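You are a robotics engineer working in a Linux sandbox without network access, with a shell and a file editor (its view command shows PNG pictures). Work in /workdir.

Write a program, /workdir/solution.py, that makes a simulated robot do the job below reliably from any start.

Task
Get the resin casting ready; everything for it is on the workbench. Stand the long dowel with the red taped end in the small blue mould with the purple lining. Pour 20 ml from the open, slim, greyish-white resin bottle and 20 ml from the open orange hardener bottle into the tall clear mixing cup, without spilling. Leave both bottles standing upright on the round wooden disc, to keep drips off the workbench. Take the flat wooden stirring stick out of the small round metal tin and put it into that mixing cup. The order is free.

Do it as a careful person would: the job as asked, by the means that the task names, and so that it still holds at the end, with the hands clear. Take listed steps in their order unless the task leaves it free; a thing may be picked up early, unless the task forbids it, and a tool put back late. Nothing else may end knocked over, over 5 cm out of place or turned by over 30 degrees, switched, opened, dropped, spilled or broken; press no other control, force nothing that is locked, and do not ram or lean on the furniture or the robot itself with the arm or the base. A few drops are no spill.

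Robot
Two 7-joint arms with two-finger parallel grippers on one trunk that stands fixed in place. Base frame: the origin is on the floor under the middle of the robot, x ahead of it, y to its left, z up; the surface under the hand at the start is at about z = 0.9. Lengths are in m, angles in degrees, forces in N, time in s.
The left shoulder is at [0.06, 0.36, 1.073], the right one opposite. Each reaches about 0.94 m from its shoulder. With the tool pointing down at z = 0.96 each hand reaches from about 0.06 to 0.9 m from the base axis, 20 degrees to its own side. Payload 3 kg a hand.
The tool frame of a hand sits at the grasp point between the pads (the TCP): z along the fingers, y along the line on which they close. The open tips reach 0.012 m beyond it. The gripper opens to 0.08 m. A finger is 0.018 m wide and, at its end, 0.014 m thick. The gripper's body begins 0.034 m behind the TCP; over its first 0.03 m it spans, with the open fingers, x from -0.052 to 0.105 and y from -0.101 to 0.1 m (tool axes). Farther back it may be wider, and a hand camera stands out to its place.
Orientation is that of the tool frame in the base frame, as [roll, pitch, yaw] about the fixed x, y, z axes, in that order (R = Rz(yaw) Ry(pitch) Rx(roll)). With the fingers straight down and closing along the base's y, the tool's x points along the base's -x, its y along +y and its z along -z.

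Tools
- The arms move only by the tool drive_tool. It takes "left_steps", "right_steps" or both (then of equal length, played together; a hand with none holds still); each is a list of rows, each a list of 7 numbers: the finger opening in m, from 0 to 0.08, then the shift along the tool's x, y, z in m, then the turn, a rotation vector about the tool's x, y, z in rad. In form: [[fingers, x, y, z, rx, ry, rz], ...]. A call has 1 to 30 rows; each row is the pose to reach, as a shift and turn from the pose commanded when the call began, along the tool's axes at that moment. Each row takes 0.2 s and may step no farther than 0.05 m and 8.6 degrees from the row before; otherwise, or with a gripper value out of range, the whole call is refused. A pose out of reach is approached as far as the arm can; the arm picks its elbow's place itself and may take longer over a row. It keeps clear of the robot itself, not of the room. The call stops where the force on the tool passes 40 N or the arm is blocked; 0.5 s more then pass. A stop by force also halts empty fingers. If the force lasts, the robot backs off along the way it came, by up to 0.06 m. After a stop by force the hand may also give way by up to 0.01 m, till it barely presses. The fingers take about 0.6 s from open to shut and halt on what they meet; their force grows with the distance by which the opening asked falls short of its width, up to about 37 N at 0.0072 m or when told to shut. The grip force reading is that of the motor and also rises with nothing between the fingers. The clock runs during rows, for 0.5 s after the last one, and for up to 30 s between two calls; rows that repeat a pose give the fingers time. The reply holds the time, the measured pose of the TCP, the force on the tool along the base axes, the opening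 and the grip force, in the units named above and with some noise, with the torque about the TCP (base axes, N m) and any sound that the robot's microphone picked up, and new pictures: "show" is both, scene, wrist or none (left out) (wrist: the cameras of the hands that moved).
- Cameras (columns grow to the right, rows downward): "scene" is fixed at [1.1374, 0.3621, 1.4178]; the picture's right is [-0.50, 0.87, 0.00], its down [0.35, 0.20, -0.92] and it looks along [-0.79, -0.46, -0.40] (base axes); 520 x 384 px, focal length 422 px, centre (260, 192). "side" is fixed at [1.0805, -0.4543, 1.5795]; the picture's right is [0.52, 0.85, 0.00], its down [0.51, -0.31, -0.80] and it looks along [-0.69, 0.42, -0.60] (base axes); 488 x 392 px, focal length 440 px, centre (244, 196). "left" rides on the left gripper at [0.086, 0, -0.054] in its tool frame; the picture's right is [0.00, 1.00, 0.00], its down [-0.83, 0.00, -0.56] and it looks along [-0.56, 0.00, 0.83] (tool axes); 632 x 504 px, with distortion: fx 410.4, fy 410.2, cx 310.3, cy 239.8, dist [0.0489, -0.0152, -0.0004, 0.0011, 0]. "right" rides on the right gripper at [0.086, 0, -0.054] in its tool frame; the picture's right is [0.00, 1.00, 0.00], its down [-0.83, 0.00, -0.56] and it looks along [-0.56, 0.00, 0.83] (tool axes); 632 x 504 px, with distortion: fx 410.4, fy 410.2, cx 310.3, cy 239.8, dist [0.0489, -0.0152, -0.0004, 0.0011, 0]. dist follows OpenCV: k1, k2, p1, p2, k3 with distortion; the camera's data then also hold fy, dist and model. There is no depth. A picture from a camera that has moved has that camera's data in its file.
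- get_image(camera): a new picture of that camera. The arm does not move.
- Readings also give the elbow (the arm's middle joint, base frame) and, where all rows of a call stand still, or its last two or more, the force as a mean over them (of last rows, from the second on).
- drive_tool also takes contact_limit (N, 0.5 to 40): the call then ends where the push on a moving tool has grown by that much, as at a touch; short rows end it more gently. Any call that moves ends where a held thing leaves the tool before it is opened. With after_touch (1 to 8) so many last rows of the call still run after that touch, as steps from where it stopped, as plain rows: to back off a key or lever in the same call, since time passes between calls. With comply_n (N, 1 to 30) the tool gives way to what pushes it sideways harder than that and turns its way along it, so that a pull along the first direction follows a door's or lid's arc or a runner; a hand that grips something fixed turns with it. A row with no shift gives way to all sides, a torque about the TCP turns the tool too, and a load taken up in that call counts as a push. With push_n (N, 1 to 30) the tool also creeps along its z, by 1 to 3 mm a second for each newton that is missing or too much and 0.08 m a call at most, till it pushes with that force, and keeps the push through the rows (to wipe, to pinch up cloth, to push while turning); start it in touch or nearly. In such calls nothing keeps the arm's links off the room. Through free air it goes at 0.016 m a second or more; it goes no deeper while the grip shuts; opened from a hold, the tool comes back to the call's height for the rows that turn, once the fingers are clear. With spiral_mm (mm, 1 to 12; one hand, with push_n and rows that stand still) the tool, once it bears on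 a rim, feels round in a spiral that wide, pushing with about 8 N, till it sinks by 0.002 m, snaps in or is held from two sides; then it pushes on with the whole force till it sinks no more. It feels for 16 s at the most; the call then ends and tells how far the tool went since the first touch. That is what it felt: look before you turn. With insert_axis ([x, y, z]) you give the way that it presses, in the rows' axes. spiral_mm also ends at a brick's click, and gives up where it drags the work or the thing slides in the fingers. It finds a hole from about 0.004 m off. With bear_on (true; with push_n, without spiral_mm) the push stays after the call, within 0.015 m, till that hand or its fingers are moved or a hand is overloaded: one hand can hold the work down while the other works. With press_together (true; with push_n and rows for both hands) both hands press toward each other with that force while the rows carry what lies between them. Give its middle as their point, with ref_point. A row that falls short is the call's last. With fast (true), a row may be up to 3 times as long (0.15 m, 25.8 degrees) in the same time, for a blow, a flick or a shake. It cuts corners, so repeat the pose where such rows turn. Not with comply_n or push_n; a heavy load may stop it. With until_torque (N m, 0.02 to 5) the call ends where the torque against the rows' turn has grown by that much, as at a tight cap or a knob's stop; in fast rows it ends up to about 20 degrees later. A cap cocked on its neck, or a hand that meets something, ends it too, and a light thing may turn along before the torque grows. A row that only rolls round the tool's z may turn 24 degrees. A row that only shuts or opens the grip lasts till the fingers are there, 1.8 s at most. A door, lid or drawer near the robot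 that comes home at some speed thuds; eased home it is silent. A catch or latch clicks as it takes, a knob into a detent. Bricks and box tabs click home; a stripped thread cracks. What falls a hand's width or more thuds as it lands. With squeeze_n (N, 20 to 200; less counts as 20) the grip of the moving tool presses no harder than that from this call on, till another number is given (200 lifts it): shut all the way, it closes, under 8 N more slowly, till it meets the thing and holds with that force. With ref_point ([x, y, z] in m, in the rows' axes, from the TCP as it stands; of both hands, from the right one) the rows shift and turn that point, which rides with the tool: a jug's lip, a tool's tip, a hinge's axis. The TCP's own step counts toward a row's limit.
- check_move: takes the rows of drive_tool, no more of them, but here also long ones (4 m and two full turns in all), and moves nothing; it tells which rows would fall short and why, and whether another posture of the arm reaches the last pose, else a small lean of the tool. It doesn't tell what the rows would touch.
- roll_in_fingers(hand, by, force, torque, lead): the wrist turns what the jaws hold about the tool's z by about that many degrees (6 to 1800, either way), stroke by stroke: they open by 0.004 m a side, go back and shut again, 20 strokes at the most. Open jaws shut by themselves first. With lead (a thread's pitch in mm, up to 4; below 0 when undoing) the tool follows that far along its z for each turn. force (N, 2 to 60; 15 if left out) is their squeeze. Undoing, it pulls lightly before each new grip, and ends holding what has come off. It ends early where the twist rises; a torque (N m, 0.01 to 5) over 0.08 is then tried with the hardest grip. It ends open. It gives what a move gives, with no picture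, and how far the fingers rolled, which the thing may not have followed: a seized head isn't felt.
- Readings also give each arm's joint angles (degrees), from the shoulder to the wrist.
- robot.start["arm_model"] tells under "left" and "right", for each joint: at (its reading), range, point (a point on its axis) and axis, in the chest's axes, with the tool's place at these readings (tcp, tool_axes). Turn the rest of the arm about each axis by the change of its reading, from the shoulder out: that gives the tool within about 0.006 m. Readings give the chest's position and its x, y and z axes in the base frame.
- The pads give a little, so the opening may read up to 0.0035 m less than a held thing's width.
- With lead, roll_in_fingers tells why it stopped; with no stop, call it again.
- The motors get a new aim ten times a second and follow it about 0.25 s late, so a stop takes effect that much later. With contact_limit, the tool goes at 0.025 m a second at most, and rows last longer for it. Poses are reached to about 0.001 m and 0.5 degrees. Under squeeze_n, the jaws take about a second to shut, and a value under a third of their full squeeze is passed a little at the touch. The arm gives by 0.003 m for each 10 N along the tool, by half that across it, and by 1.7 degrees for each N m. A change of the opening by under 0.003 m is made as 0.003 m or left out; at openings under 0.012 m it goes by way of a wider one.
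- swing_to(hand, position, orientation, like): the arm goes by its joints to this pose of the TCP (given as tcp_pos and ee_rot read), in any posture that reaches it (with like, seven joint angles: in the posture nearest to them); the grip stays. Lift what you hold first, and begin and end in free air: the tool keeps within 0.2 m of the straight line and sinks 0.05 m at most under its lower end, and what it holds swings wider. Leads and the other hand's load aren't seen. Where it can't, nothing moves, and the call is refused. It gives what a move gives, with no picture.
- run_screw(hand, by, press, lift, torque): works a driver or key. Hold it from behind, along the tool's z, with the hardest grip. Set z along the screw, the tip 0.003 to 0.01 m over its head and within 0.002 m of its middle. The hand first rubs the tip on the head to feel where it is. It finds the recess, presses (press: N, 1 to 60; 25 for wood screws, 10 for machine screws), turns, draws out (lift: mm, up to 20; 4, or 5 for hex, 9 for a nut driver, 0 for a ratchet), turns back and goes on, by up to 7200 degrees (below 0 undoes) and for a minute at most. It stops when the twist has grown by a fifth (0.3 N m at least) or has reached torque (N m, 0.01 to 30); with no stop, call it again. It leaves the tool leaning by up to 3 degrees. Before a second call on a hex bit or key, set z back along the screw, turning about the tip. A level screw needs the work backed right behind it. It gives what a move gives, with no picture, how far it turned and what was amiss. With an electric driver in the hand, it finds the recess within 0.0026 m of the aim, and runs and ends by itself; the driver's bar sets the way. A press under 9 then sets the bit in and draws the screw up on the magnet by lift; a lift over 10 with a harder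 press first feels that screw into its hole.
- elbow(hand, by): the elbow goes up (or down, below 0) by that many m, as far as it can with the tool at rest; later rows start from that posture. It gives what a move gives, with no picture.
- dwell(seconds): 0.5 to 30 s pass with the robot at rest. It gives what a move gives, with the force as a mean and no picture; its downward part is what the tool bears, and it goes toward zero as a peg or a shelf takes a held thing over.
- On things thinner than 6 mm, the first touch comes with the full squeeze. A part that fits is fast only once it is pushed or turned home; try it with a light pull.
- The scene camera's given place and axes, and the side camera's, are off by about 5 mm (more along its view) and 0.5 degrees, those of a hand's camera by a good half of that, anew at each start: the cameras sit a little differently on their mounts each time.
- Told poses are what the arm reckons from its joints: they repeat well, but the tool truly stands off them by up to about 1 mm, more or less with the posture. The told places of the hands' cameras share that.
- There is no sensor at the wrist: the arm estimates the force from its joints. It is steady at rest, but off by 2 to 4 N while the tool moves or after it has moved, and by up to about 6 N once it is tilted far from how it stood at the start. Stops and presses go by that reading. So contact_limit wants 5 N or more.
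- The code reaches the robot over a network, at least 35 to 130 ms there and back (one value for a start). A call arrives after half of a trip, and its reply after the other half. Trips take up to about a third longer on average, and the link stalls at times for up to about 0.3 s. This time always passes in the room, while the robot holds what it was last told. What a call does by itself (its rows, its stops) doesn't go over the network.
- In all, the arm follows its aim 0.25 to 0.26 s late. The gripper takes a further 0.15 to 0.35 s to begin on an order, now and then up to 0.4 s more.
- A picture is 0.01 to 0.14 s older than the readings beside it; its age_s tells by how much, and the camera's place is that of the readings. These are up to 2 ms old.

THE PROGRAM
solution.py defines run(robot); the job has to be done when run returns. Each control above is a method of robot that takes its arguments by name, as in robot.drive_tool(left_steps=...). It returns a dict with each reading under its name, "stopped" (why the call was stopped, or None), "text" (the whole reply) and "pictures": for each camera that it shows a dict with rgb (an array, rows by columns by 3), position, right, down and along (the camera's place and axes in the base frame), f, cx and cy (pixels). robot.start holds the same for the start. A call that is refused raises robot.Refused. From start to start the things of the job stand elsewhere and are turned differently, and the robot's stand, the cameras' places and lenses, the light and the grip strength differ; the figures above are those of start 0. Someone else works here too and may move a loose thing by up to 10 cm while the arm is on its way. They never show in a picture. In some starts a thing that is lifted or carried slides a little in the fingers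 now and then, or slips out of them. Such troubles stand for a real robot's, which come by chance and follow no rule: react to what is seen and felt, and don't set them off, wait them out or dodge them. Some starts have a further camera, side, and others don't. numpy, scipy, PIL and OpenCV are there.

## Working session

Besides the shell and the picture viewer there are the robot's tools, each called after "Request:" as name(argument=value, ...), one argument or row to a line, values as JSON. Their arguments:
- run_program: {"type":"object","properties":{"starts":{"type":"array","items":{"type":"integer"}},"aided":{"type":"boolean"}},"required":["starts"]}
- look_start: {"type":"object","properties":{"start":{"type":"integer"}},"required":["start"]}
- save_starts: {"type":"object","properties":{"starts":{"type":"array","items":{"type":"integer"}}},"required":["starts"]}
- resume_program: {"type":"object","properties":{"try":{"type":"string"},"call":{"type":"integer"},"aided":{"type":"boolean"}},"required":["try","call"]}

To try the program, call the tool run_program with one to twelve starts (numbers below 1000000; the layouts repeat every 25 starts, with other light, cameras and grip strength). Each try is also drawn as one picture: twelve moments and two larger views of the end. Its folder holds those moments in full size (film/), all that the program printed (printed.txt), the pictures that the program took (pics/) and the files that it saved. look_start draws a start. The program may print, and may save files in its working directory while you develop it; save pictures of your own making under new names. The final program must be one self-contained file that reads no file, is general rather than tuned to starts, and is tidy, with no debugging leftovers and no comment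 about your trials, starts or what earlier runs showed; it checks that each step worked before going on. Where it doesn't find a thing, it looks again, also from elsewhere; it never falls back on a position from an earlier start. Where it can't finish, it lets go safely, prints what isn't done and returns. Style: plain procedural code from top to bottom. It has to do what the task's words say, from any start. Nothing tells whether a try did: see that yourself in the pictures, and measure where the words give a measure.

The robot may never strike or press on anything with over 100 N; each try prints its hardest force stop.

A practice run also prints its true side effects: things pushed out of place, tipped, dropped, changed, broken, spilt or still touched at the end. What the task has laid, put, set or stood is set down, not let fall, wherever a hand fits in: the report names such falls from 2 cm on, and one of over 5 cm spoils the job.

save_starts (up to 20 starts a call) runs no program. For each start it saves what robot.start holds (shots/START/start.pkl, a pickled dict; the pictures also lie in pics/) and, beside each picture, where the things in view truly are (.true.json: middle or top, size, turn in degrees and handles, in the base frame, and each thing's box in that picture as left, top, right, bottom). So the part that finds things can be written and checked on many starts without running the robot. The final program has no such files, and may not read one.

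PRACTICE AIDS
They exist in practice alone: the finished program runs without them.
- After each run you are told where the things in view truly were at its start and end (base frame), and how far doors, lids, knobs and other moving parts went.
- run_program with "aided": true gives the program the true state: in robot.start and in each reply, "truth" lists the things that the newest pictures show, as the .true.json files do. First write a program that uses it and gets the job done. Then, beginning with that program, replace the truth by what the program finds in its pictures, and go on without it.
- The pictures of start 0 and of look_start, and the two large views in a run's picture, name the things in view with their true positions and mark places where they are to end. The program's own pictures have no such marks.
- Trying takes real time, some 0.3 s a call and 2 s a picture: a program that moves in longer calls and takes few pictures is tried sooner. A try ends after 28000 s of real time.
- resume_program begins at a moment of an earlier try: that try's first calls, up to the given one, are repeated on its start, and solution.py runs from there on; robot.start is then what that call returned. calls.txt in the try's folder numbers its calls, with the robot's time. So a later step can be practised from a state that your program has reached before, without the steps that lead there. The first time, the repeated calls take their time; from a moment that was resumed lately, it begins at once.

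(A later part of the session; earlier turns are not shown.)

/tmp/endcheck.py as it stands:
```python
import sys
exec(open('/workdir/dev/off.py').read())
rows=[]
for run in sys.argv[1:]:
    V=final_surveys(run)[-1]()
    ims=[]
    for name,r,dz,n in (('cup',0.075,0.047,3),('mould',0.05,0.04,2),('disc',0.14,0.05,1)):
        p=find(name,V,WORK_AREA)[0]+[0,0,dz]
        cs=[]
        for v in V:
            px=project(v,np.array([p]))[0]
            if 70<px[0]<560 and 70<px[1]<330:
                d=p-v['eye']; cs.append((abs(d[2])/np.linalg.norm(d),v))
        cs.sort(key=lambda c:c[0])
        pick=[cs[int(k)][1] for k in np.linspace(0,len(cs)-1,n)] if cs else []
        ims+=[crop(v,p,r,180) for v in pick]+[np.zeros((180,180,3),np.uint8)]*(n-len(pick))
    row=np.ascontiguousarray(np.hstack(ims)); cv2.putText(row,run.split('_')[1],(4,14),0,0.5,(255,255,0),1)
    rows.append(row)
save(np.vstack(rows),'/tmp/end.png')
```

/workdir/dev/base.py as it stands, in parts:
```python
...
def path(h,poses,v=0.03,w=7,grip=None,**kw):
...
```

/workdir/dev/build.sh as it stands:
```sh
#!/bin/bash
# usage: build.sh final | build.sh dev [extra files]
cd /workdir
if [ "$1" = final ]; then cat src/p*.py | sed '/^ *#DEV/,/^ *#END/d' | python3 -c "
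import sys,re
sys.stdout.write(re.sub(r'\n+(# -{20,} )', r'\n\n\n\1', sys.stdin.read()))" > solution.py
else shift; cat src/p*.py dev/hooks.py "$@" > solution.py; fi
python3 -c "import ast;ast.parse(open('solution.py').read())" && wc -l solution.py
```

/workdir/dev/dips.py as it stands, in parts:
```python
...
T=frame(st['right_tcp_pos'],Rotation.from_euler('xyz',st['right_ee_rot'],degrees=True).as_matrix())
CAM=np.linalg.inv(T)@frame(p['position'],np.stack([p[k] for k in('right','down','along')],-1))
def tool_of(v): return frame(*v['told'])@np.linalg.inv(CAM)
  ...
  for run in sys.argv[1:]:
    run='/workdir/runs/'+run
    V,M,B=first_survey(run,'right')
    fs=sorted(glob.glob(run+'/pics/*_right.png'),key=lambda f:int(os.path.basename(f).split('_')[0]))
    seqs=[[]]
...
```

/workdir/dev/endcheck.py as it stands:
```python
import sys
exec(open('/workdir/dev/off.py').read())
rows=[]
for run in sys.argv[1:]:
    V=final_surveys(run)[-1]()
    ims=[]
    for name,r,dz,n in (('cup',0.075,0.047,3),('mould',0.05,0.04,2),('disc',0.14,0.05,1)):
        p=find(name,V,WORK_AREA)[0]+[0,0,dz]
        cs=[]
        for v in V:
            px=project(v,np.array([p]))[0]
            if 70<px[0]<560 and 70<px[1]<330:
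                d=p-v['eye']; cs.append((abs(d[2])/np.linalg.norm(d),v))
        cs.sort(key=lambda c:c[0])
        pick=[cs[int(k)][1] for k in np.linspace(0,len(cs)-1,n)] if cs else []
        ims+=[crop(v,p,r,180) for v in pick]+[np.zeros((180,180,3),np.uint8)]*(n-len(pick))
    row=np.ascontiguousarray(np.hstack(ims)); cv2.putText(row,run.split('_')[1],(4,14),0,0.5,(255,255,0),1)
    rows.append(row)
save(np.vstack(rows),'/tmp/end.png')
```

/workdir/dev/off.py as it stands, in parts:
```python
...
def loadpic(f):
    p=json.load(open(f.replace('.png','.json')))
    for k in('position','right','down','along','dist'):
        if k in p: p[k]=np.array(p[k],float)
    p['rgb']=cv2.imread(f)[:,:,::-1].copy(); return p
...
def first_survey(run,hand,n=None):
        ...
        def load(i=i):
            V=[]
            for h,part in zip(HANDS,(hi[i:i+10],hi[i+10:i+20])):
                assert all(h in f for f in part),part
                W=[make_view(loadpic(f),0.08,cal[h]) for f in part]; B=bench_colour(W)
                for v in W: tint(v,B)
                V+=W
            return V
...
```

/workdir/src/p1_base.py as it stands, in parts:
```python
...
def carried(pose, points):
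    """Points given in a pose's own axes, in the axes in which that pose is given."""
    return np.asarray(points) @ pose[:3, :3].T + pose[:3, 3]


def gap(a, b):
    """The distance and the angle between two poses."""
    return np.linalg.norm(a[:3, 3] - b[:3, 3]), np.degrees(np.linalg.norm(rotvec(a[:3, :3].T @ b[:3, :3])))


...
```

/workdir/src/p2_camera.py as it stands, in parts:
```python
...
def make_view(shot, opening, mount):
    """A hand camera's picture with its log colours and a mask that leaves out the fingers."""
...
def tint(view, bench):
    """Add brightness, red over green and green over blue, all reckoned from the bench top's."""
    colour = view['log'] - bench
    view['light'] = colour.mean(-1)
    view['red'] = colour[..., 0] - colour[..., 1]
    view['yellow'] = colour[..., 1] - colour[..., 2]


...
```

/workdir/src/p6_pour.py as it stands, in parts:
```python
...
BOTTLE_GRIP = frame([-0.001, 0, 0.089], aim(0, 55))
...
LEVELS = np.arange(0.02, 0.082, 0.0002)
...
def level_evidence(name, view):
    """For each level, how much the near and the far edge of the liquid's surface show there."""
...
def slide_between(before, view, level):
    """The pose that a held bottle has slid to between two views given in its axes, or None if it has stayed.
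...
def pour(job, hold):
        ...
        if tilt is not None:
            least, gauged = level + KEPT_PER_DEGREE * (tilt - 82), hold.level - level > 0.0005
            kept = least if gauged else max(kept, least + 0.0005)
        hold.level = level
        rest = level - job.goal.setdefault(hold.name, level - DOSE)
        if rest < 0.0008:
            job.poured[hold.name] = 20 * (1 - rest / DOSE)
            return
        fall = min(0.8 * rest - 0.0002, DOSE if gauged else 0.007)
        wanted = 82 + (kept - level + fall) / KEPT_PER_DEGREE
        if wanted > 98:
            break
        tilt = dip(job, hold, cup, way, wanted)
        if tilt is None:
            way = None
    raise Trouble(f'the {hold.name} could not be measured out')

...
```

Request:
run_program(
  starts=[901,1106,1211,1314,1416,1518,1620,1721],
)

```text
start 901: the program ran to its end; ended at 885 s after 565 calls; force stops 0; side effects: none; picture: runs/029_start901/film.png
truly, at the start (base frame, m): taped dowel middle [0.412, 0.332, 0.903], turned -7.0 degrees; silicone mould middle [0.448, 0.153, 0.931], turned 90.0 degrees; resin bottle middle [0.48, -0.1, 0.96], turned 90.0 degrees; mixing cup middle [0.609, -0.012, 0.947], turned 63.0 degrees; round table top middle [0.413, -0.275, 0.909], turned 105.0 degrees; hardener bottle middle [0.802, -0.121, 0.96], turned 33.0 degrees; stirring stick middle [0.621, 0.281, 0.954], turned 85.0 degrees; resin box lid middle [0.474, 0.429, 1.042], turned to 36.5 degrees (shut 0.0, open 170.0); crumpled cling film middle [0.448, 0.148, 0.918]; stick tin middle [0.61, 0.27, 0.934], turned 90.0 degrees; plywood offcut middle [0.465, 0.191, 0.906], turned 94.0 degrees; resin box middle [0.473, 0.429, 0.963], turned 60.0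 degrees; measuring cup middle [0.619, 0.182, 0.916], turned -120.0 degrees; measuring cup middle [0.625, 0.114, 0.916], turned 110.0 degrees; wood splint middle [0.393, 0.084, 0.902], turned 94.0 degrees; paper towel middle [0.356, 0.096, 0.896], its own corners [[0.435, -0.067, 0.9], [0.512, 0.186, 0.9], [0.273, 0.259, 0.899], [0.243, 0.008, 0.828]], 95% lying open
truly, at the end (base frame, m): taped dowel middle [0.392, 0.186, 1.011], turned -29.0 degrees; silicone mould middle [0.449, 0.153, 0.931], turned 91.0 degrees; resin bottle middle [0.366, -0.287, 0.978], turned 169.0 degrees; mixing cup middle [0.609, -0.012, 0.947], turned 63.0 degrees; round table top middle [0.413, -0.275, 0.909], turned 105.0 degrees; hardener bottle middle [0.455, -0.253, 0.978], turned -118.0 degrees; stirring stick middle [0.621, -0.013, 0.958], turned -8.0 degrees; resin box lid middle [0.474, 0.429, 1.042], turned to 36.5 degrees (shut 0.0, open 170.0); resin box middle [0.473, 0.429, 0.963], turned 60.0 degrees; sheathing tape middle [0.48, -0.55, 0.93], turned 90.0 degrees; tape scrap middle [0.405, 0.671, 0.911], turned 26.0 degrees; tape measure middle [0.38, -0.73, 0.933], turned 110.0 degrees; paint stand middle [0.459, 0.686, 0.925], turned 24.0 degrees
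truly, parts that move: resin box lid turns from 0 (shut) to 170 (open) degrees: 36.5 at the start, 36.5 to 36.5 on the way, 36.5 at the end
Setback in pouring 20 ml of hardener and standing its bottle on the disc: the right arm stopped: stopped in row 6 (right hand): the held thing left the tool; the commanded pose is now the measured one
Poured 19.9 ml of resin.
Poured 20.1 ml of hardener.

start 1106: the program ran to its end; ended at 769 s after 495 calls; force stops 0; side effects: none; picture: runs/029_start1106/film.png
truly, at the start (base frame, m): taped dowel middle [0.412, 0.332, 0.903], turned -7.0 degrees; silicone mould middle [0.448, 0.153, 0.931], turned 90.0 degrees; resin bottle middle [0.399, -0.112, 0.96], turned 63.0 degrees; mixing cup middle [0.636, -0.034, 0.947], turned 24.0 degrees; round table top middle [0.45, -0.303, 0.909], turned 75.0 degrees; hardener bottle middle [0.744, -0.086, 0.96], turned 15.0 degrees; stirring stick middle [0.621, 0.281, 0.954], turned 85.0 degrees; resin box lid middle [0.474, 0.429, 1.042], turned to 36.5 degrees (shut 0.0, open 170.0); stick tin middle [0.61, 0.27, 0.934], turned 90.0 degrees; resin box middle [0.473, 0.429, 0.963], turned 60.0 degrees; putty plug middle [0.82, 0.195, 1.007], turned 90.0 degrees; measuring cup middle [0.619, 0.182, 0.916], turned -120.0 degrees; plywood offcut middle [0.465, 0.191, 0.906], turned 94.0 degrees; measuring cup middle [0.625, 0.114, 0.916], turned 110.0 degrees; crumpled cling film middle [0.448, 0.148, 0.918]; vase middle [0.82, 0.195, 0.96], turned 90.0 degrees
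truly, at the end (base frame, m): taped dowel middle [0.391, 0.186, 1.011], turned -30.0 degrees; silicone mould middle [0.448, 0.153, 0.931], turned 90.0 degrees; resin bottle middle [0.404, -0.291, 0.978], turned 88.0 degrees; mixing cup middle [0.636, -0.034, 0.947], turned 24.0 degrees; round table top middle [0.45, -0.303, 0.909], turned 74.0 degrees; hardener bottle middle [0.495, -0.291, 0.978], turned 74.0 degrees; stirring stick middle [0.647, -0.039, 0.957], turned -30.0 degrees; resin box lid middle [0.474, 0.429, 1.042], turned to 36.5 degrees (shut 0.0, open 170.0); resin box middle [0.473, 0.429, 0.963], turned 60.0 degrees; sheathing tape middle [0.48, -0.55, 0.93], turned 90.0 degrees; tape scrap middle [0.405, 0.671, 0.911], turned 26.0 degrees; tape measure middle [0.38, -0.73, 0.933], turned 110.0 degrees; paint stand middle [0.459, 0.686, 0.925], turned 24.0 degrees
truly, parts that move: resin box lid turns from 0 (shut) to 170 (open) degrees: 36.5 at the start, 36.5 to 36.5 on the way, 36.5 at the end
Poured 20.6 ml of resin.
Poured 21.1 ml of hardener.

start 1211: the program ran to its end; ended at 909 s after 579 calls; force stops 0; side effects: none; picture: runs/029_start1211/film.png
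truly, at the start (base frame, m): taped dowel middle [0.329, 0.229, 0.903], turned -176.0 degrees; silicone mould middle [0.397, 0.054, 0.931], turned 90.0 degrees; resin bottle middle [0.5, -0.22, 0.96], turned 121.0 degrees; mixing cup middle [0.654, -0.186, 0.947], turned 21.0 degrees; round table top middle [0.41, -0.447, 0.909], turned 79.0 degrees; hardener bottle middle [0.672, -0.039, 0.96], turned -174.0 degrees; stirring stick middle [0.571, 0.181, 0.954], turned 85.0 degrees; putty plug middle [0.77, 0.095, 1.007], turned 90.0 degrees; stick tin middle [0.56, 0.17, 0.934], turned 90.0 degrees; resin box lid middle [0.424, 0.329, 1.042], turned to 36.5 degrees (shut 0.0, open 170.0); vase middle [0.77, 0.095, 0.96], turned 90.0 degrees; measuring cup middle [0.568, 0.082, 0.916], turned -120.0 degrees; measuring cup middle [0.574, 0.014, 0.916], turned 110.0 degrees; resin box middle [0.423, 0.33, 0.963], turned 60.0 degrees; plywood offcut middle [0.414, 0.091, 0.906], turned 94.0 degrees; putty scrap middle [0.636, -0.244, 0.901], turned 62.0 degrees
truly, at the end (base frame, m): taped dowel middle [0.444, 0.01, 1.011], turned 135.0 degrees; silicone mould middle [0.396, 0.056, 0.931], turned 90.0 degrees; resin bottle middle [0.368, -0.422, 0.978], turned 100.0 degrees; mixing cup middle [0.654, -0.186, 0.947], turned 21.0 degrees; round table top middle [0.41, -0.447, 0.909], turned 79.0 degrees; hardener bottle middle [0.454, -0.423, 0.978], turned -98.0 degrees; stirring stick middle [0.657, -0.187, 0.961], turned 42.0 degrees; resin box lid middle [0.424, 0.329, 1.042], turned to 36.5 degrees (shut 0.0, open 170.0); sheathing tape middle [0.43, -0.65, 0.93], turned 90.0 degrees; paint stand middle [0.409, 0.586, 0.925], turned 24.0 degrees; tape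 scrap middle [0.355, 0.571, 0.911], turned 26.0 degrees; paint stand middle [0.377, 0.67, 0.924], turned 102.0 degrees; paint stand middle [0.259, 0.638, 0.925], turned 82.0 degrees; resin box middle [0.423, 0.33, 0.963], turned 60.0 degrees
truly, parts that move: resin box lid turns from 0 (shut) to 170 (open) degrees: 36.5 at the start, 36.5 to 36.5 on the way, 36.5 at the end
Setback in pouring 20 ml of resin and standing its bottle on the disc: the right arm stopped: stopped in row 4 (right hand): the held thing left the tool; the commanded pose is now the measured one
Poured 22.9 ml of resin.
Poured 19.4 ml of hardener.

start 1314: the program ran to its end; ended at 769 s after 488 calls; force stops 0; side effects: none; picture: runs/029_start1314/film.png
truly, at the start (base frame, m): taped dowel middle [0.443, 0.496, 0.903], turned -160.0 degrees; silicone mould middle [0.398, 0.103, 0.931], turned 90.0 degrees; resin bottle middle [0.53, -0.015, 0.96], turned 177.0 degrees; mixing cup middle [0.663, -0.102, 0.947], turned -64.0 degrees; round table top middle [0.362, -0.366, 0.909], turned -42.0 degrees; hardener bottle middle [0.682, 0.037, 0.96], turned 162.0 degrees; stirring stick middle [0.571, 0.231, 0.954], turned 85.0 degrees; resin box lid middle [0.424, 0.379, 1.042], turned to 36.5 degrees (shut 0.0, open 170.0); stick tin middle [0.56, 0.22, 0.934], turned 90.0 degrees; resin box middle [0.423, 0.379, 0.963], turned 60.0 degrees; putty plug middle [0.771, 0.145, 1.007], turned 90.0 degrees; measuring cup middle [0.569, 0.132, 0.916], turned -120.0 degrees; vase middle [0.771, 0.145, 0.96], turned 90.0 degrees; measuring cup middle [0.575, 0.064, 0.916], turned 110.0 degrees; plywood offcut middle [0.415, 0.141, 0.906], turned 94.0 degrees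; putty scrap middle [0.636, -0.194, 0.901], turned 62.0 degrees
truly, at the end (base frame, m): taped dowel middle [0.333, 0.103, 1.011], turned 0.0 degrees; silicone mould middle [0.398, 0.104, 0.931], turned 90.0 degrees; resin bottle middle [0.321, -0.341, 0.978], turned -93.0 degrees; mixing cup middle [0.663, -0.102, 0.947], turned -64.0 degrees; round table top middle [0.362, -0.366, 0.909], turned -42.0 degrees; hardener bottle middle [0.405, -0.342, 0.978], turned -79.0 degrees; stirring stick middle [0.676, -0.107, 0.958], turned -24.0 degrees; resin box lid middle [0.424, 0.379, 1.042], turned to 36.5 degrees (shut 0.0, open 170.0); sheathing tape middle [0.43, -0.6, 0.93], turned 90.0 degrees; resin box middle [0.423, 0.379, 0.963], turned 60.0 degrees; tape scrap middle [0.355, 0.621, 0.911], turned 26.0 degrees; paint stand middle [0.409, 0.636, 0.925], turned 24.0 degrees; paint stand middle [0.259, 0.688, 0.925], turned 82.0 degrees
truly, parts that move: resin box lid turns from 0 (shut) to 170 (open) degrees: 36.5 at the start, 36.5 to 36.5 on the way, 36.5 at the end
Poured 19.6 ml of resin.
Poured 19.9 ml of hardener.

start 1416: the program ran to its end; ended at 772 s after 491 calls; force stops 0; side effects: none; picture: runs/029_start1416/film.png
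truly, at the start (base frame, m): taped dowel middle [0.362, 0.282, 0.903], turned -7.0 degrees; silicone mould middle [0.398, 0.103, 0.931], turned 90.0 degrees; resin bottle middle [0.518, -0.129, 0.96], turned -55.0 degrees; mixing cup middle [0.646, -0.093, 0.947], turned -169.0 degrees; round table top middle [0.358, -0.399, 0.909], turned 14.0 degrees; hardener bottle middle [0.793, -0.085, 0.96], turned -173.0 degrees; stirring stick middle [0.571, 0.231, 0.954], turned 85.0 degrees; resin box lid middle [0.424, 0.379, 1.042], turned to 36.5 degrees (shut 0.0, open 170.0); bottle cap middle [0.7, -0.3, 0.908], turned 90.0 degrees; bottle cap middle [0.7, -0.37, 0.908], turned 90.0 degrees; stick tin middle [0.56, 0.22, 0.934], turned 90.0 degrees; putty scrap middle [0.636, -0.194, 0.901], turned 62.0 degrees; crumpled cling film middle [0.398, 0.098, 0.918]; plywood offcut middle [0.415, 0.141, 0.906], turned 94.0 degrees; resin box middle [0.423, 0.379, 0.963], turned 60.0 degrees; measuring cup middle [0.569, 0.132, 0.916], turned -120.0 degrees
truly, at the end (base frame, m): taped dowel middle [0.341, 0.136, 1.011], turned -30.0 degrees; silicone mould middle [0.399, 0.103, 0.931], turned 90.0 degrees; resin bottle middle [0.312, -0.4, 0.978], turned 140.0 degrees; mixing cup middle [0.646, -0.093, 0.947], turned -169.0 degrees; round table top middle [0.358, -0.399, 0.909], turned 13.0 degrees; hardener bottle middle [0.406, -0.387, 0.978], turned -68.0 degrees; stirring stick middle [0.634, -0.095, 0.957], turned -170.0 degrees; resin box lid middle [0.424, 0.379, 1.042], turned to 36.5 degrees (shut 0.0, open 170.0); sheathing tape middle [0.43, -0.6, 0.93], turned 90.0 degrees; resin box middle [0.423, 0.379, 0.963], turned 60.0 degrees; tape scrap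 middle [0.355, 0.621, 0.911], turned 26.0 degrees; paint stand middle [0.409, 0.636, 0.925], turned 24.0 degrees; paint stand middle [0.259, 0.688, 0.925], turned 82.0 degrees
truly, parts that move: resin box lid turns from 0 (shut) to 170 (open) degrees: 36.5 at the start, 36.5 to 36.5 on the way, 36.5 at the end
Poured 20.1 ml of resin.
Poured 19.4 ml of hardener.

start 1518: the program ran to its end; ended at 783 s after 488 calls; force stops 0; side effects: none; picture: runs/029_start1518/film.png
truly, at the start (base frame, m): taped dowel middle [0.412, 0.332, 0.903], turned -7.0 degrees; silicone mould middle [0.447, 0.154, 0.931], turned 90.0 degrees; resin bottle middle [0.436, -0.118, 0.96], turned 64.0 degrees; mixing cup middle [0.751, 0.034, 0.947], turned 75.0 degrees; round table top middle [0.442, -0.348, 0.909], turned -7.0 degrees; hardener bottle middle [0.661, 0.024, 0.96], turned -154.0 degrees; stirring stick middle [0.621, 0.281, 0.954], turned 85.0 degrees; resin box lid middle [0.474, 0.429, 1.042], turned to 36.5 degrees (shut 0.0, open 170.0); resin box middle [0.473, 0.43, 0.963], turned 60.0 degrees; putty scrap middle [0.686, -0.144, 0.901], turned 62.0 degrees; bottle cap middle [0.75, -0.25, 0.908], turned 90.0 degrees; stick tin middle [0.61, 0.27, 0.934], turned 90.0 degrees; bottle cap middle [0.75, -0.32, 0.908], turned 90.0 degrees; plywood offcut middle [0.464, 0.191, 0.906], turned 94.0 degrees; crumpled cling film middle [0.448, 0.149, 0.918]; measuring cup middle [0.618, 0.182, 0.916], turned -120.0 degrees
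truly, at the end (base frame, m): taped dowel middle [0.39, 0.187, 1.011], turned -30.0 degrees; silicone mould middle [0.448, 0.153, 0.931], turned 90.0 degrees; resin bottle middle [0.402, -0.324, 0.978], turned 78.0 degrees; mixing cup middle [0.751, 0.034, 0.947], turned 75.0 degrees; round table top middle [0.442, -0.348, 0.909], turned -7.0 degrees; hardener bottle middle [0.488, -0.359, 0.978], turned -80.0 degrees; stirring stick middle [0.739, 0.035, 0.957], turned -180.0 degrees; resin box lid middle [0.474, 0.429, 1.042], turned to 36.5 degrees (shut 0.0, open 170.0); resin box middle [0.473, 0.43, 0.963], turned 60.0 degrees; sheathing tape middle [0.48, -0.55, 0.93], turned 90.0 degrees; tape measure middle [0.381, -0.73, 0.933], turned 110.0 degrees; tape scrap middle [0.405, 0.671, 0.911], turned 26.0 degrees; paint stand middle [0.459, 0.686, 0.925], turned 24.0 degrees
truly, parts that move: resin box lid turns from 0 (shut) to 170 (open) degrees: 36.5 at the start, 36.5 to 36.5 on the way, 36.5 at the end
Poured 21.6 ml of resin.
Poured 20.9 ml of hardener.

start 1620: the program ran to its end; ended at 833 s after 512 calls; force stops 0; side effects: none; picture: runs/029_start1620/film.png
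truly, at the start (base frame, m): taped dowel middle [0.362, 0.282, 0.903], turned -7.0 degrees; silicone mould middle [0.397, 0.104, 0.931], turned 90.0 degrees; resin bottle middle [0.577, -0.289, 0.96], turned -9.0 degrees; mixing cup middle [0.626, -0.049, 0.947], turned 26.0 degrees; round table top middle [0.375, -0.314, 0.909], turned 26.0 degrees; hardener bottle middle [0.795, -0.171, 0.96], turned -110.0 degrees; stirring stick middle [0.571, 0.231, 0.954], turned 85.0 degrees; putty scrap middle [0.636, -0.194, 0.901], turned 62.0 degrees; bottle cap middle [0.7, -0.3, 0.908], turned 90.0 degrees; resin box lid middle [0.424, 0.379, 1.042], turned to 36.5 degrees (shut 0.0, open 170.0); bottle cap middle [0.7, -0.37, 0.908], turned 90.0 degrees; masking tape middle [0.65, -0.5, 0.917], turned 90.0 degrees; stick tin middle [0.56, 0.22, 0.934], turned 90.0 degrees; crumpled cling film middle [0.398, 0.099, 0.918]; plywood offcut middle [0.414, 0.141, 0.906], turned 94.0 degrees; resin box middle [0.423, 0.38, 0.963], turned 60.0 degrees
truly, at the end (base frame, m): taped dowel middle [0.341, 0.137, 1.01], turned -31.0 degrees; silicone mould middle [0.399, 0.103, 0.931], turned 91.0 degrees; resin bottle middle [0.33, -0.301, 0.978], turned 85.0 degrees; mixing cup middle [0.626, -0.049, 0.947], turned 26.0 degrees; round table top middle [0.375, -0.314, 0.909], turned 26.0 degrees; hardener bottle middle [0.423, -0.327, 0.978], turned 114.0 degrees; stirring stick middle [0.637, -0.054, 0.957], turned -25.0 degrees; resin box lid middle [0.424, 0.379, 1.042], turned to 36.5 degrees (shut 0.0, open 170.0); sheathing tape middle [0.43, -0.6, 0.93], turned 90.0 degrees; resin box middle [0.423, 0.38, 0.963], turned 60.0 degrees; tape scrap middle [0.355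, 0.621, 0.911], turned 26.0 degrees; paint stand middle [0.409, 0.636, 0.925], turned 24.0 degrees; paint stand middle [0.259, 0.688, 0.925], turned 82.0 degrees
truly, parts that move: resin box lid turns from 0 (shut) to 170 (open) degrees: 36.5 at the start, 36.5 to 36.5 on the way, 36.5 at the end
Poured 20.9 ml of resin.
Poured 20.6 ml of hardener.

start 1721: the program ran to its end; ended at 1029 s after 625 calls; force stops 0; side effects: none; picture: runs/029_start1721/film.png
truly, at the start (base frame, m): taped dowel middle [0.362, 0.232, 0.903], turned -7.0 degrees; silicone mould middle [0.398, 0.053, 0.931], turned 90.0 degrees; resin bottle middle [0.385, -0.213, 0.96], turned 9.0 degrees; mixing cup middle [0.605, -0.117, 0.947], turned 121.0 degrees; round table top middle [0.356, -0.425, 0.909], turned -2.0 degrees; hardener bottle middle [0.71, -0.16, 0.96], turned 51.0 degrees; stirring stick middle [0.571, 0.181, 0.954], turned 85.0 degrees; resin box lid middle [0.424, 0.329, 1.042], turned to 36.5 degrees (shut 0.0, open 170.0); stick tin middle [0.56, 0.17, 0.934], turned 90.0 degrees; putty plug middle [0.771, 0.095, 1.007], turned 90.0 degrees; measuring cup middle [0.569, 0.082, 0.916], turned -120.0 degrees; resin box middle [0.423, 0.329, 0.963], turned 60.0 degrees; measuring cup middle [0.575, 0.014, 0.916], turned 110.0 degrees; vase middle [0.771, 0.095, 0.96], turned 90.0 degrees; plywood offcut middle [0.415, 0.091, 0.906], turned 94.0 degrees; crumpled cling film middle [0.398, 0.048, 0.918]
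truly, at the end (base frame, m): taped dowel middle [0.335, 0.072, 1.012], turned -14.0 degrees; silicone mould middle [0.398, 0.053, 0.931], turned 90.0 degrees; resin bottle middle [0.323, -0.392, 0.978], turned 58.0 degrees; mixing cup middle [0.605, -0.117, 0.947], turned 121.0 degrees; round table top middle [0.356, -0.425, 0.909], turned -2.0 degrees; hardener bottle middle [0.404, -0.414, 0.978], turned 98.0 degrees; stirring stick middle [0.617, -0.124, 0.958], turned -37.0 degrees; resin box lid middle [0.424, 0.329, 1.042], turned to 36.5 degrees (shut 0.0, open 170.0); sheathing tape middle [0.43, -0.65, 0.93], turned 90.0 degrees; paint stand middle [0.409, 0.586, 0.925], turned 24.0 degrees; tape scrap middle [0.355, 0.571, 0.911], turned 26.0 degrees; paint stand middle [0.378, 0.67, 0.924], turned 102.0 degrees; paint stand middle [0.259, 0.638, 0.925], turned 82.0 degrees; resin box middle [0.423, 0.329, 0.963], turned 60.0 degrees
truly, parts that move: resin box lid turns from 0 (shut) to 170 (open) degrees: 36.5 at the start, 36.5 to 36.5 on the way, 36.5 at the end
Setback in pouring 20 ml of resin and standing its bottle on the disc: the right arm stopped: it fell short by 0.017 m and 1 degrees
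Poured 20.1 ml of resin.
Poured 19.6 ml of hardener.
```

```bash
cd /workdir
cat > dev/dips2.py <<'E'
__name__='x'
exec(open('/workdir/dev/dips.py').read())
for run in sys.argv[1:]:
    run='/workdir/runs/'+run
    V,M,B=first_survey(run,'right')
    fs=sorted(glob.glob(run+'/pics/*_right.png'),key=lambda f:int(os.path.basename(f).split('_')[0]))
    seqs=[[]]
    for f in fs:
        if '/000_' in f: continue
        if json.load(open(f.replace('.png','.json')))['position'][2]>1.29:
            if seqs[-1]: seqs.append([])
        else: seqs[-1].append(f)
    for seq in seqs:
        if len(seq)<3: continue
        v=make_view(loadpic(seq[2]),0.042,M); tint(v,B)
        name='hardener' if v['red'][100:200,290:330].mean()>0.1 else 'resin'
        back=np.linalg.inv(tool_of(v)@np.linalg.inv(BOTTLE_GRIP)); v['eye'],v['axes']=carried(back,v['eye']),back[:3,:3]@v['axes']
        hold=SimpleNamespace(name=name,grip=BOTTLE_GRIP,view=v); hold.level=LEVELS[np.argmax(level_evidence(name,v))]
        line=['%s(%.1f)'%(os.path.basename(seq[2])[:3],1000*hold.level)]
        for f in seq[3:]:
            v=make_view(loadpic(f),0.042,M); tint(v,B)
            close={**v,'eye':hold.view['eye'],'axes':hold.view['axes']}; moved=slide_between(hold.view,close,hold.level)
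            bp=tool_of(v)@np.linalg.inv(hold.grip); tilt=np.degrees(np.arccos(min(1,bp[2,2])))
            s='' if moved is None else ' SLID(%.1fmm %.1f°)'%(1000*gap(moved,np.eye(4))[0],gap(moved,np.eye(4))[1])
            if tilt>30: line.append('[%.1f°%s]'%(tilt+4,s)); continue
            if moved is not None:
                back=np.linalg.inv(moved); hold.grip,close['eye'],close['axes']=back@hold.grip,carried(back,close['eye']),back[:3,:3]@close['axes']
            hold.view=close; e=level_evidence(name,close); hold.level=LEVELS[np.argmax(e)]
            line.append('%s:%.1f%s'%(os.path.basename(f)[:3],1000*hold.level,s))
        print(os.path.basename(run),name[:3],' '.join(line),flush=True)
E
python3 dev/dips2.py 029_start1211 029_start1721 029_start901 029_start1518
```

```text
029_start1211 res 092(60.8)
029_start1211 res 181(61.2) 187:61.2 SLID(1.9mm 0.7°) 192:61.4 [82.4°] 202:57.6 [85.3°] 212:48.2 [86.1° SLID(0.4mm 0.3°)] 222:43.4 SLID(1.5mm 0.4°) 226:43.2 231:43.2
029_start1211 har 319(66.8) 324:66.6 [81.7°] 334:60.6 [84.7°] 343:53.6 [85.5°] 353:51.8 [85.0°] 363:51.4 [84.9°] 372:51.2 377:50.8
029_start1721 res 091(66.6) 098:66.4 [82.3°] 109:65.0 SLID(16.2mm 10.0°) 116:61.6 SLID(0.9mm 0.4°) 130:61.6
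029_start1721 res 230(61.8) 235:61.8 [83.6°] 245:56.4 SLID(2.0mm 1.3°) 250:56.6 SLID(1.3mm 0.7°) 254:56.4 [82.6°] 264:56.6 [83.9°] 274:54.4 [84.6°] 284:51.4 [85.0°] 293:50.4 298:50.2
029_start1721 har 384(54.4) 389:54.2 SLID(1.8mm 1.3°) 393:54.0 [84.8°] 403:49.8 [87.2°] 413:41.0 [87.9°] 422:38.6 426:38.8
029_start901 res 091(62.4) 097:62.4 SLID(0.6mm 0.3°) 102:62.4 [82.7°] 113:60.2 [85.1°] 124:50.2 [86.5°] 135:46.6 139:46.6
029_start901 har 238(57.0)
029_start901 har 322(58.0) 328:57.8 [84.3°] 337:49.8 [87.3°] 347:43.4 [87.1°] 357:41.6 361:42.0
029_start1518 res 091(60.2) 097:60.2 [83.5°] 108:53.4 [86.3°] 119:46.8 [86.5°] 130:45.2 [86.5°] 140:43.2 145:43.0
029_start1518 har 235(52.6) 240:52.4 [86.0°] 250:44.0 [88.3°] 260:38.4 [88.6°] 270:38.0 [88.9°] 279:35.8 284:35.8
```

```bash
cd /workdir; cat > /tmp/a.py <<'E'
import pickle,numpy as np
rows=[]
for run,name,goal,line in pickle.load(open('/tmp/dips.pkl','rb')):
    kinds=''.join(k for k,_ in line)
    if kinds!='lt'*(len(kinds)//2)+'l' or any(np.isnan(x) for _,x in line): continue
    L=[x for k,x in line if k=='l']; g=1000*goal; prev=None
    for i in range(1,len(L)-1):
        if L[i-1]-L[i]<=0.5: prev=None; continue
        rest=L[i]-g; aim=0.8*rest-0.2; res=L[i]-L[i+1]-aim
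        rows.append((i,rest,aim,res,np.nan if prev is None else prev)); prev=res
R=np.array(rows)
for i in (1,2,3):
    r=R[R[:,0]==i]; print('dip',i+1,len(r),'aim %.2f residual mean %.2f sd %.2f max %.2f'%(r[:,2].mean(),r[:,3].mean(),r[:,3].std(),r[:,3].max()))
r=R[R[:,0]>=2]; r=r[~np.isnan(r[:,4])]
A=np.c_[np.ones(len(r)),r[:,2],r[:,4]]; c=np.linalg.lstsq(A,r[:,3],rcond=None)[0]; print(c,(r[:,3]-A@c).std())
rng=np.random.default_rng(0); big=R[R[:,0]==1,3]; small=np.r_[R[R[:,0]>=2,3],2.8]
for off in (0.2,0.5,0.7,0.9):
    out=[];n=[]
    for _ in range(20000):
        rest=15.9-rng.normal(6,1.2);k=1
        while rest>=0.8 and k<20:
            rest-=max(0,0.8*rest-off+rng.choice(big if k==1 else small)+rng.normal(0,.2));k+=1
        out.append(20*(1-rest/15.9));n.append(k)
    out=np.array(out); print(off,'mean %.2f sd %.2f >21.5 %.3f >22 %.3f dips %.1f'%(out.mean(),out.std(),(out>21.5).mean(),(out>22).mean(),np.mean(n)))
E
python3 /tmp/a.py
```

```text
dip 2 35 aim 7.86 residual mean 0.07 sd 0.62 max 1.31
dip 3 35 aim 1.52 residual mean 0.57 sd 0.89 max 2.11
dip 4 8 aim 0.81 residual mean 0.59 sd 0.78 max 1.71
[ 0.68587794 -0.08060573  0.14410676] 0.8541519287515068
0.2 mean 20.50 sd 0.91 >21.5 0.136 >22 0.048 dips 3.3
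0.5 mean 20.29 sd 0.80 >21.5 0.069 >22 0.032 dips 3.5
0.7 mean 20.17 sd 0.74 >21.5 0.048 >22 0.024 dips 3.7
0.9 mean 20.02 sd 0.68 >21.5 0.037 >22 0.014 dips 3.9
```

```bash
cd /workdir; sed -i 's/fall = min(0.8 \* rest - 0.0002, DOSE/fall = min(0.8 * (rest - 0.001), DOSE/' src/p6_pour.py; dev/build.sh final; diff solution.py dev/final_v5.py; cp solution.py dev/final_v6.py; python3 dev/endcheck.py $(cd runs; ls -d 029_*)
```

```text
1640 solution.py
1243c1243
<         fall = min(0.8 * (rest - 0.001), DOSE if gauged else 0.007)
---
>         fall = min(0.8 * rest - 0.0002, DOSE if gauged else 0.007)
```

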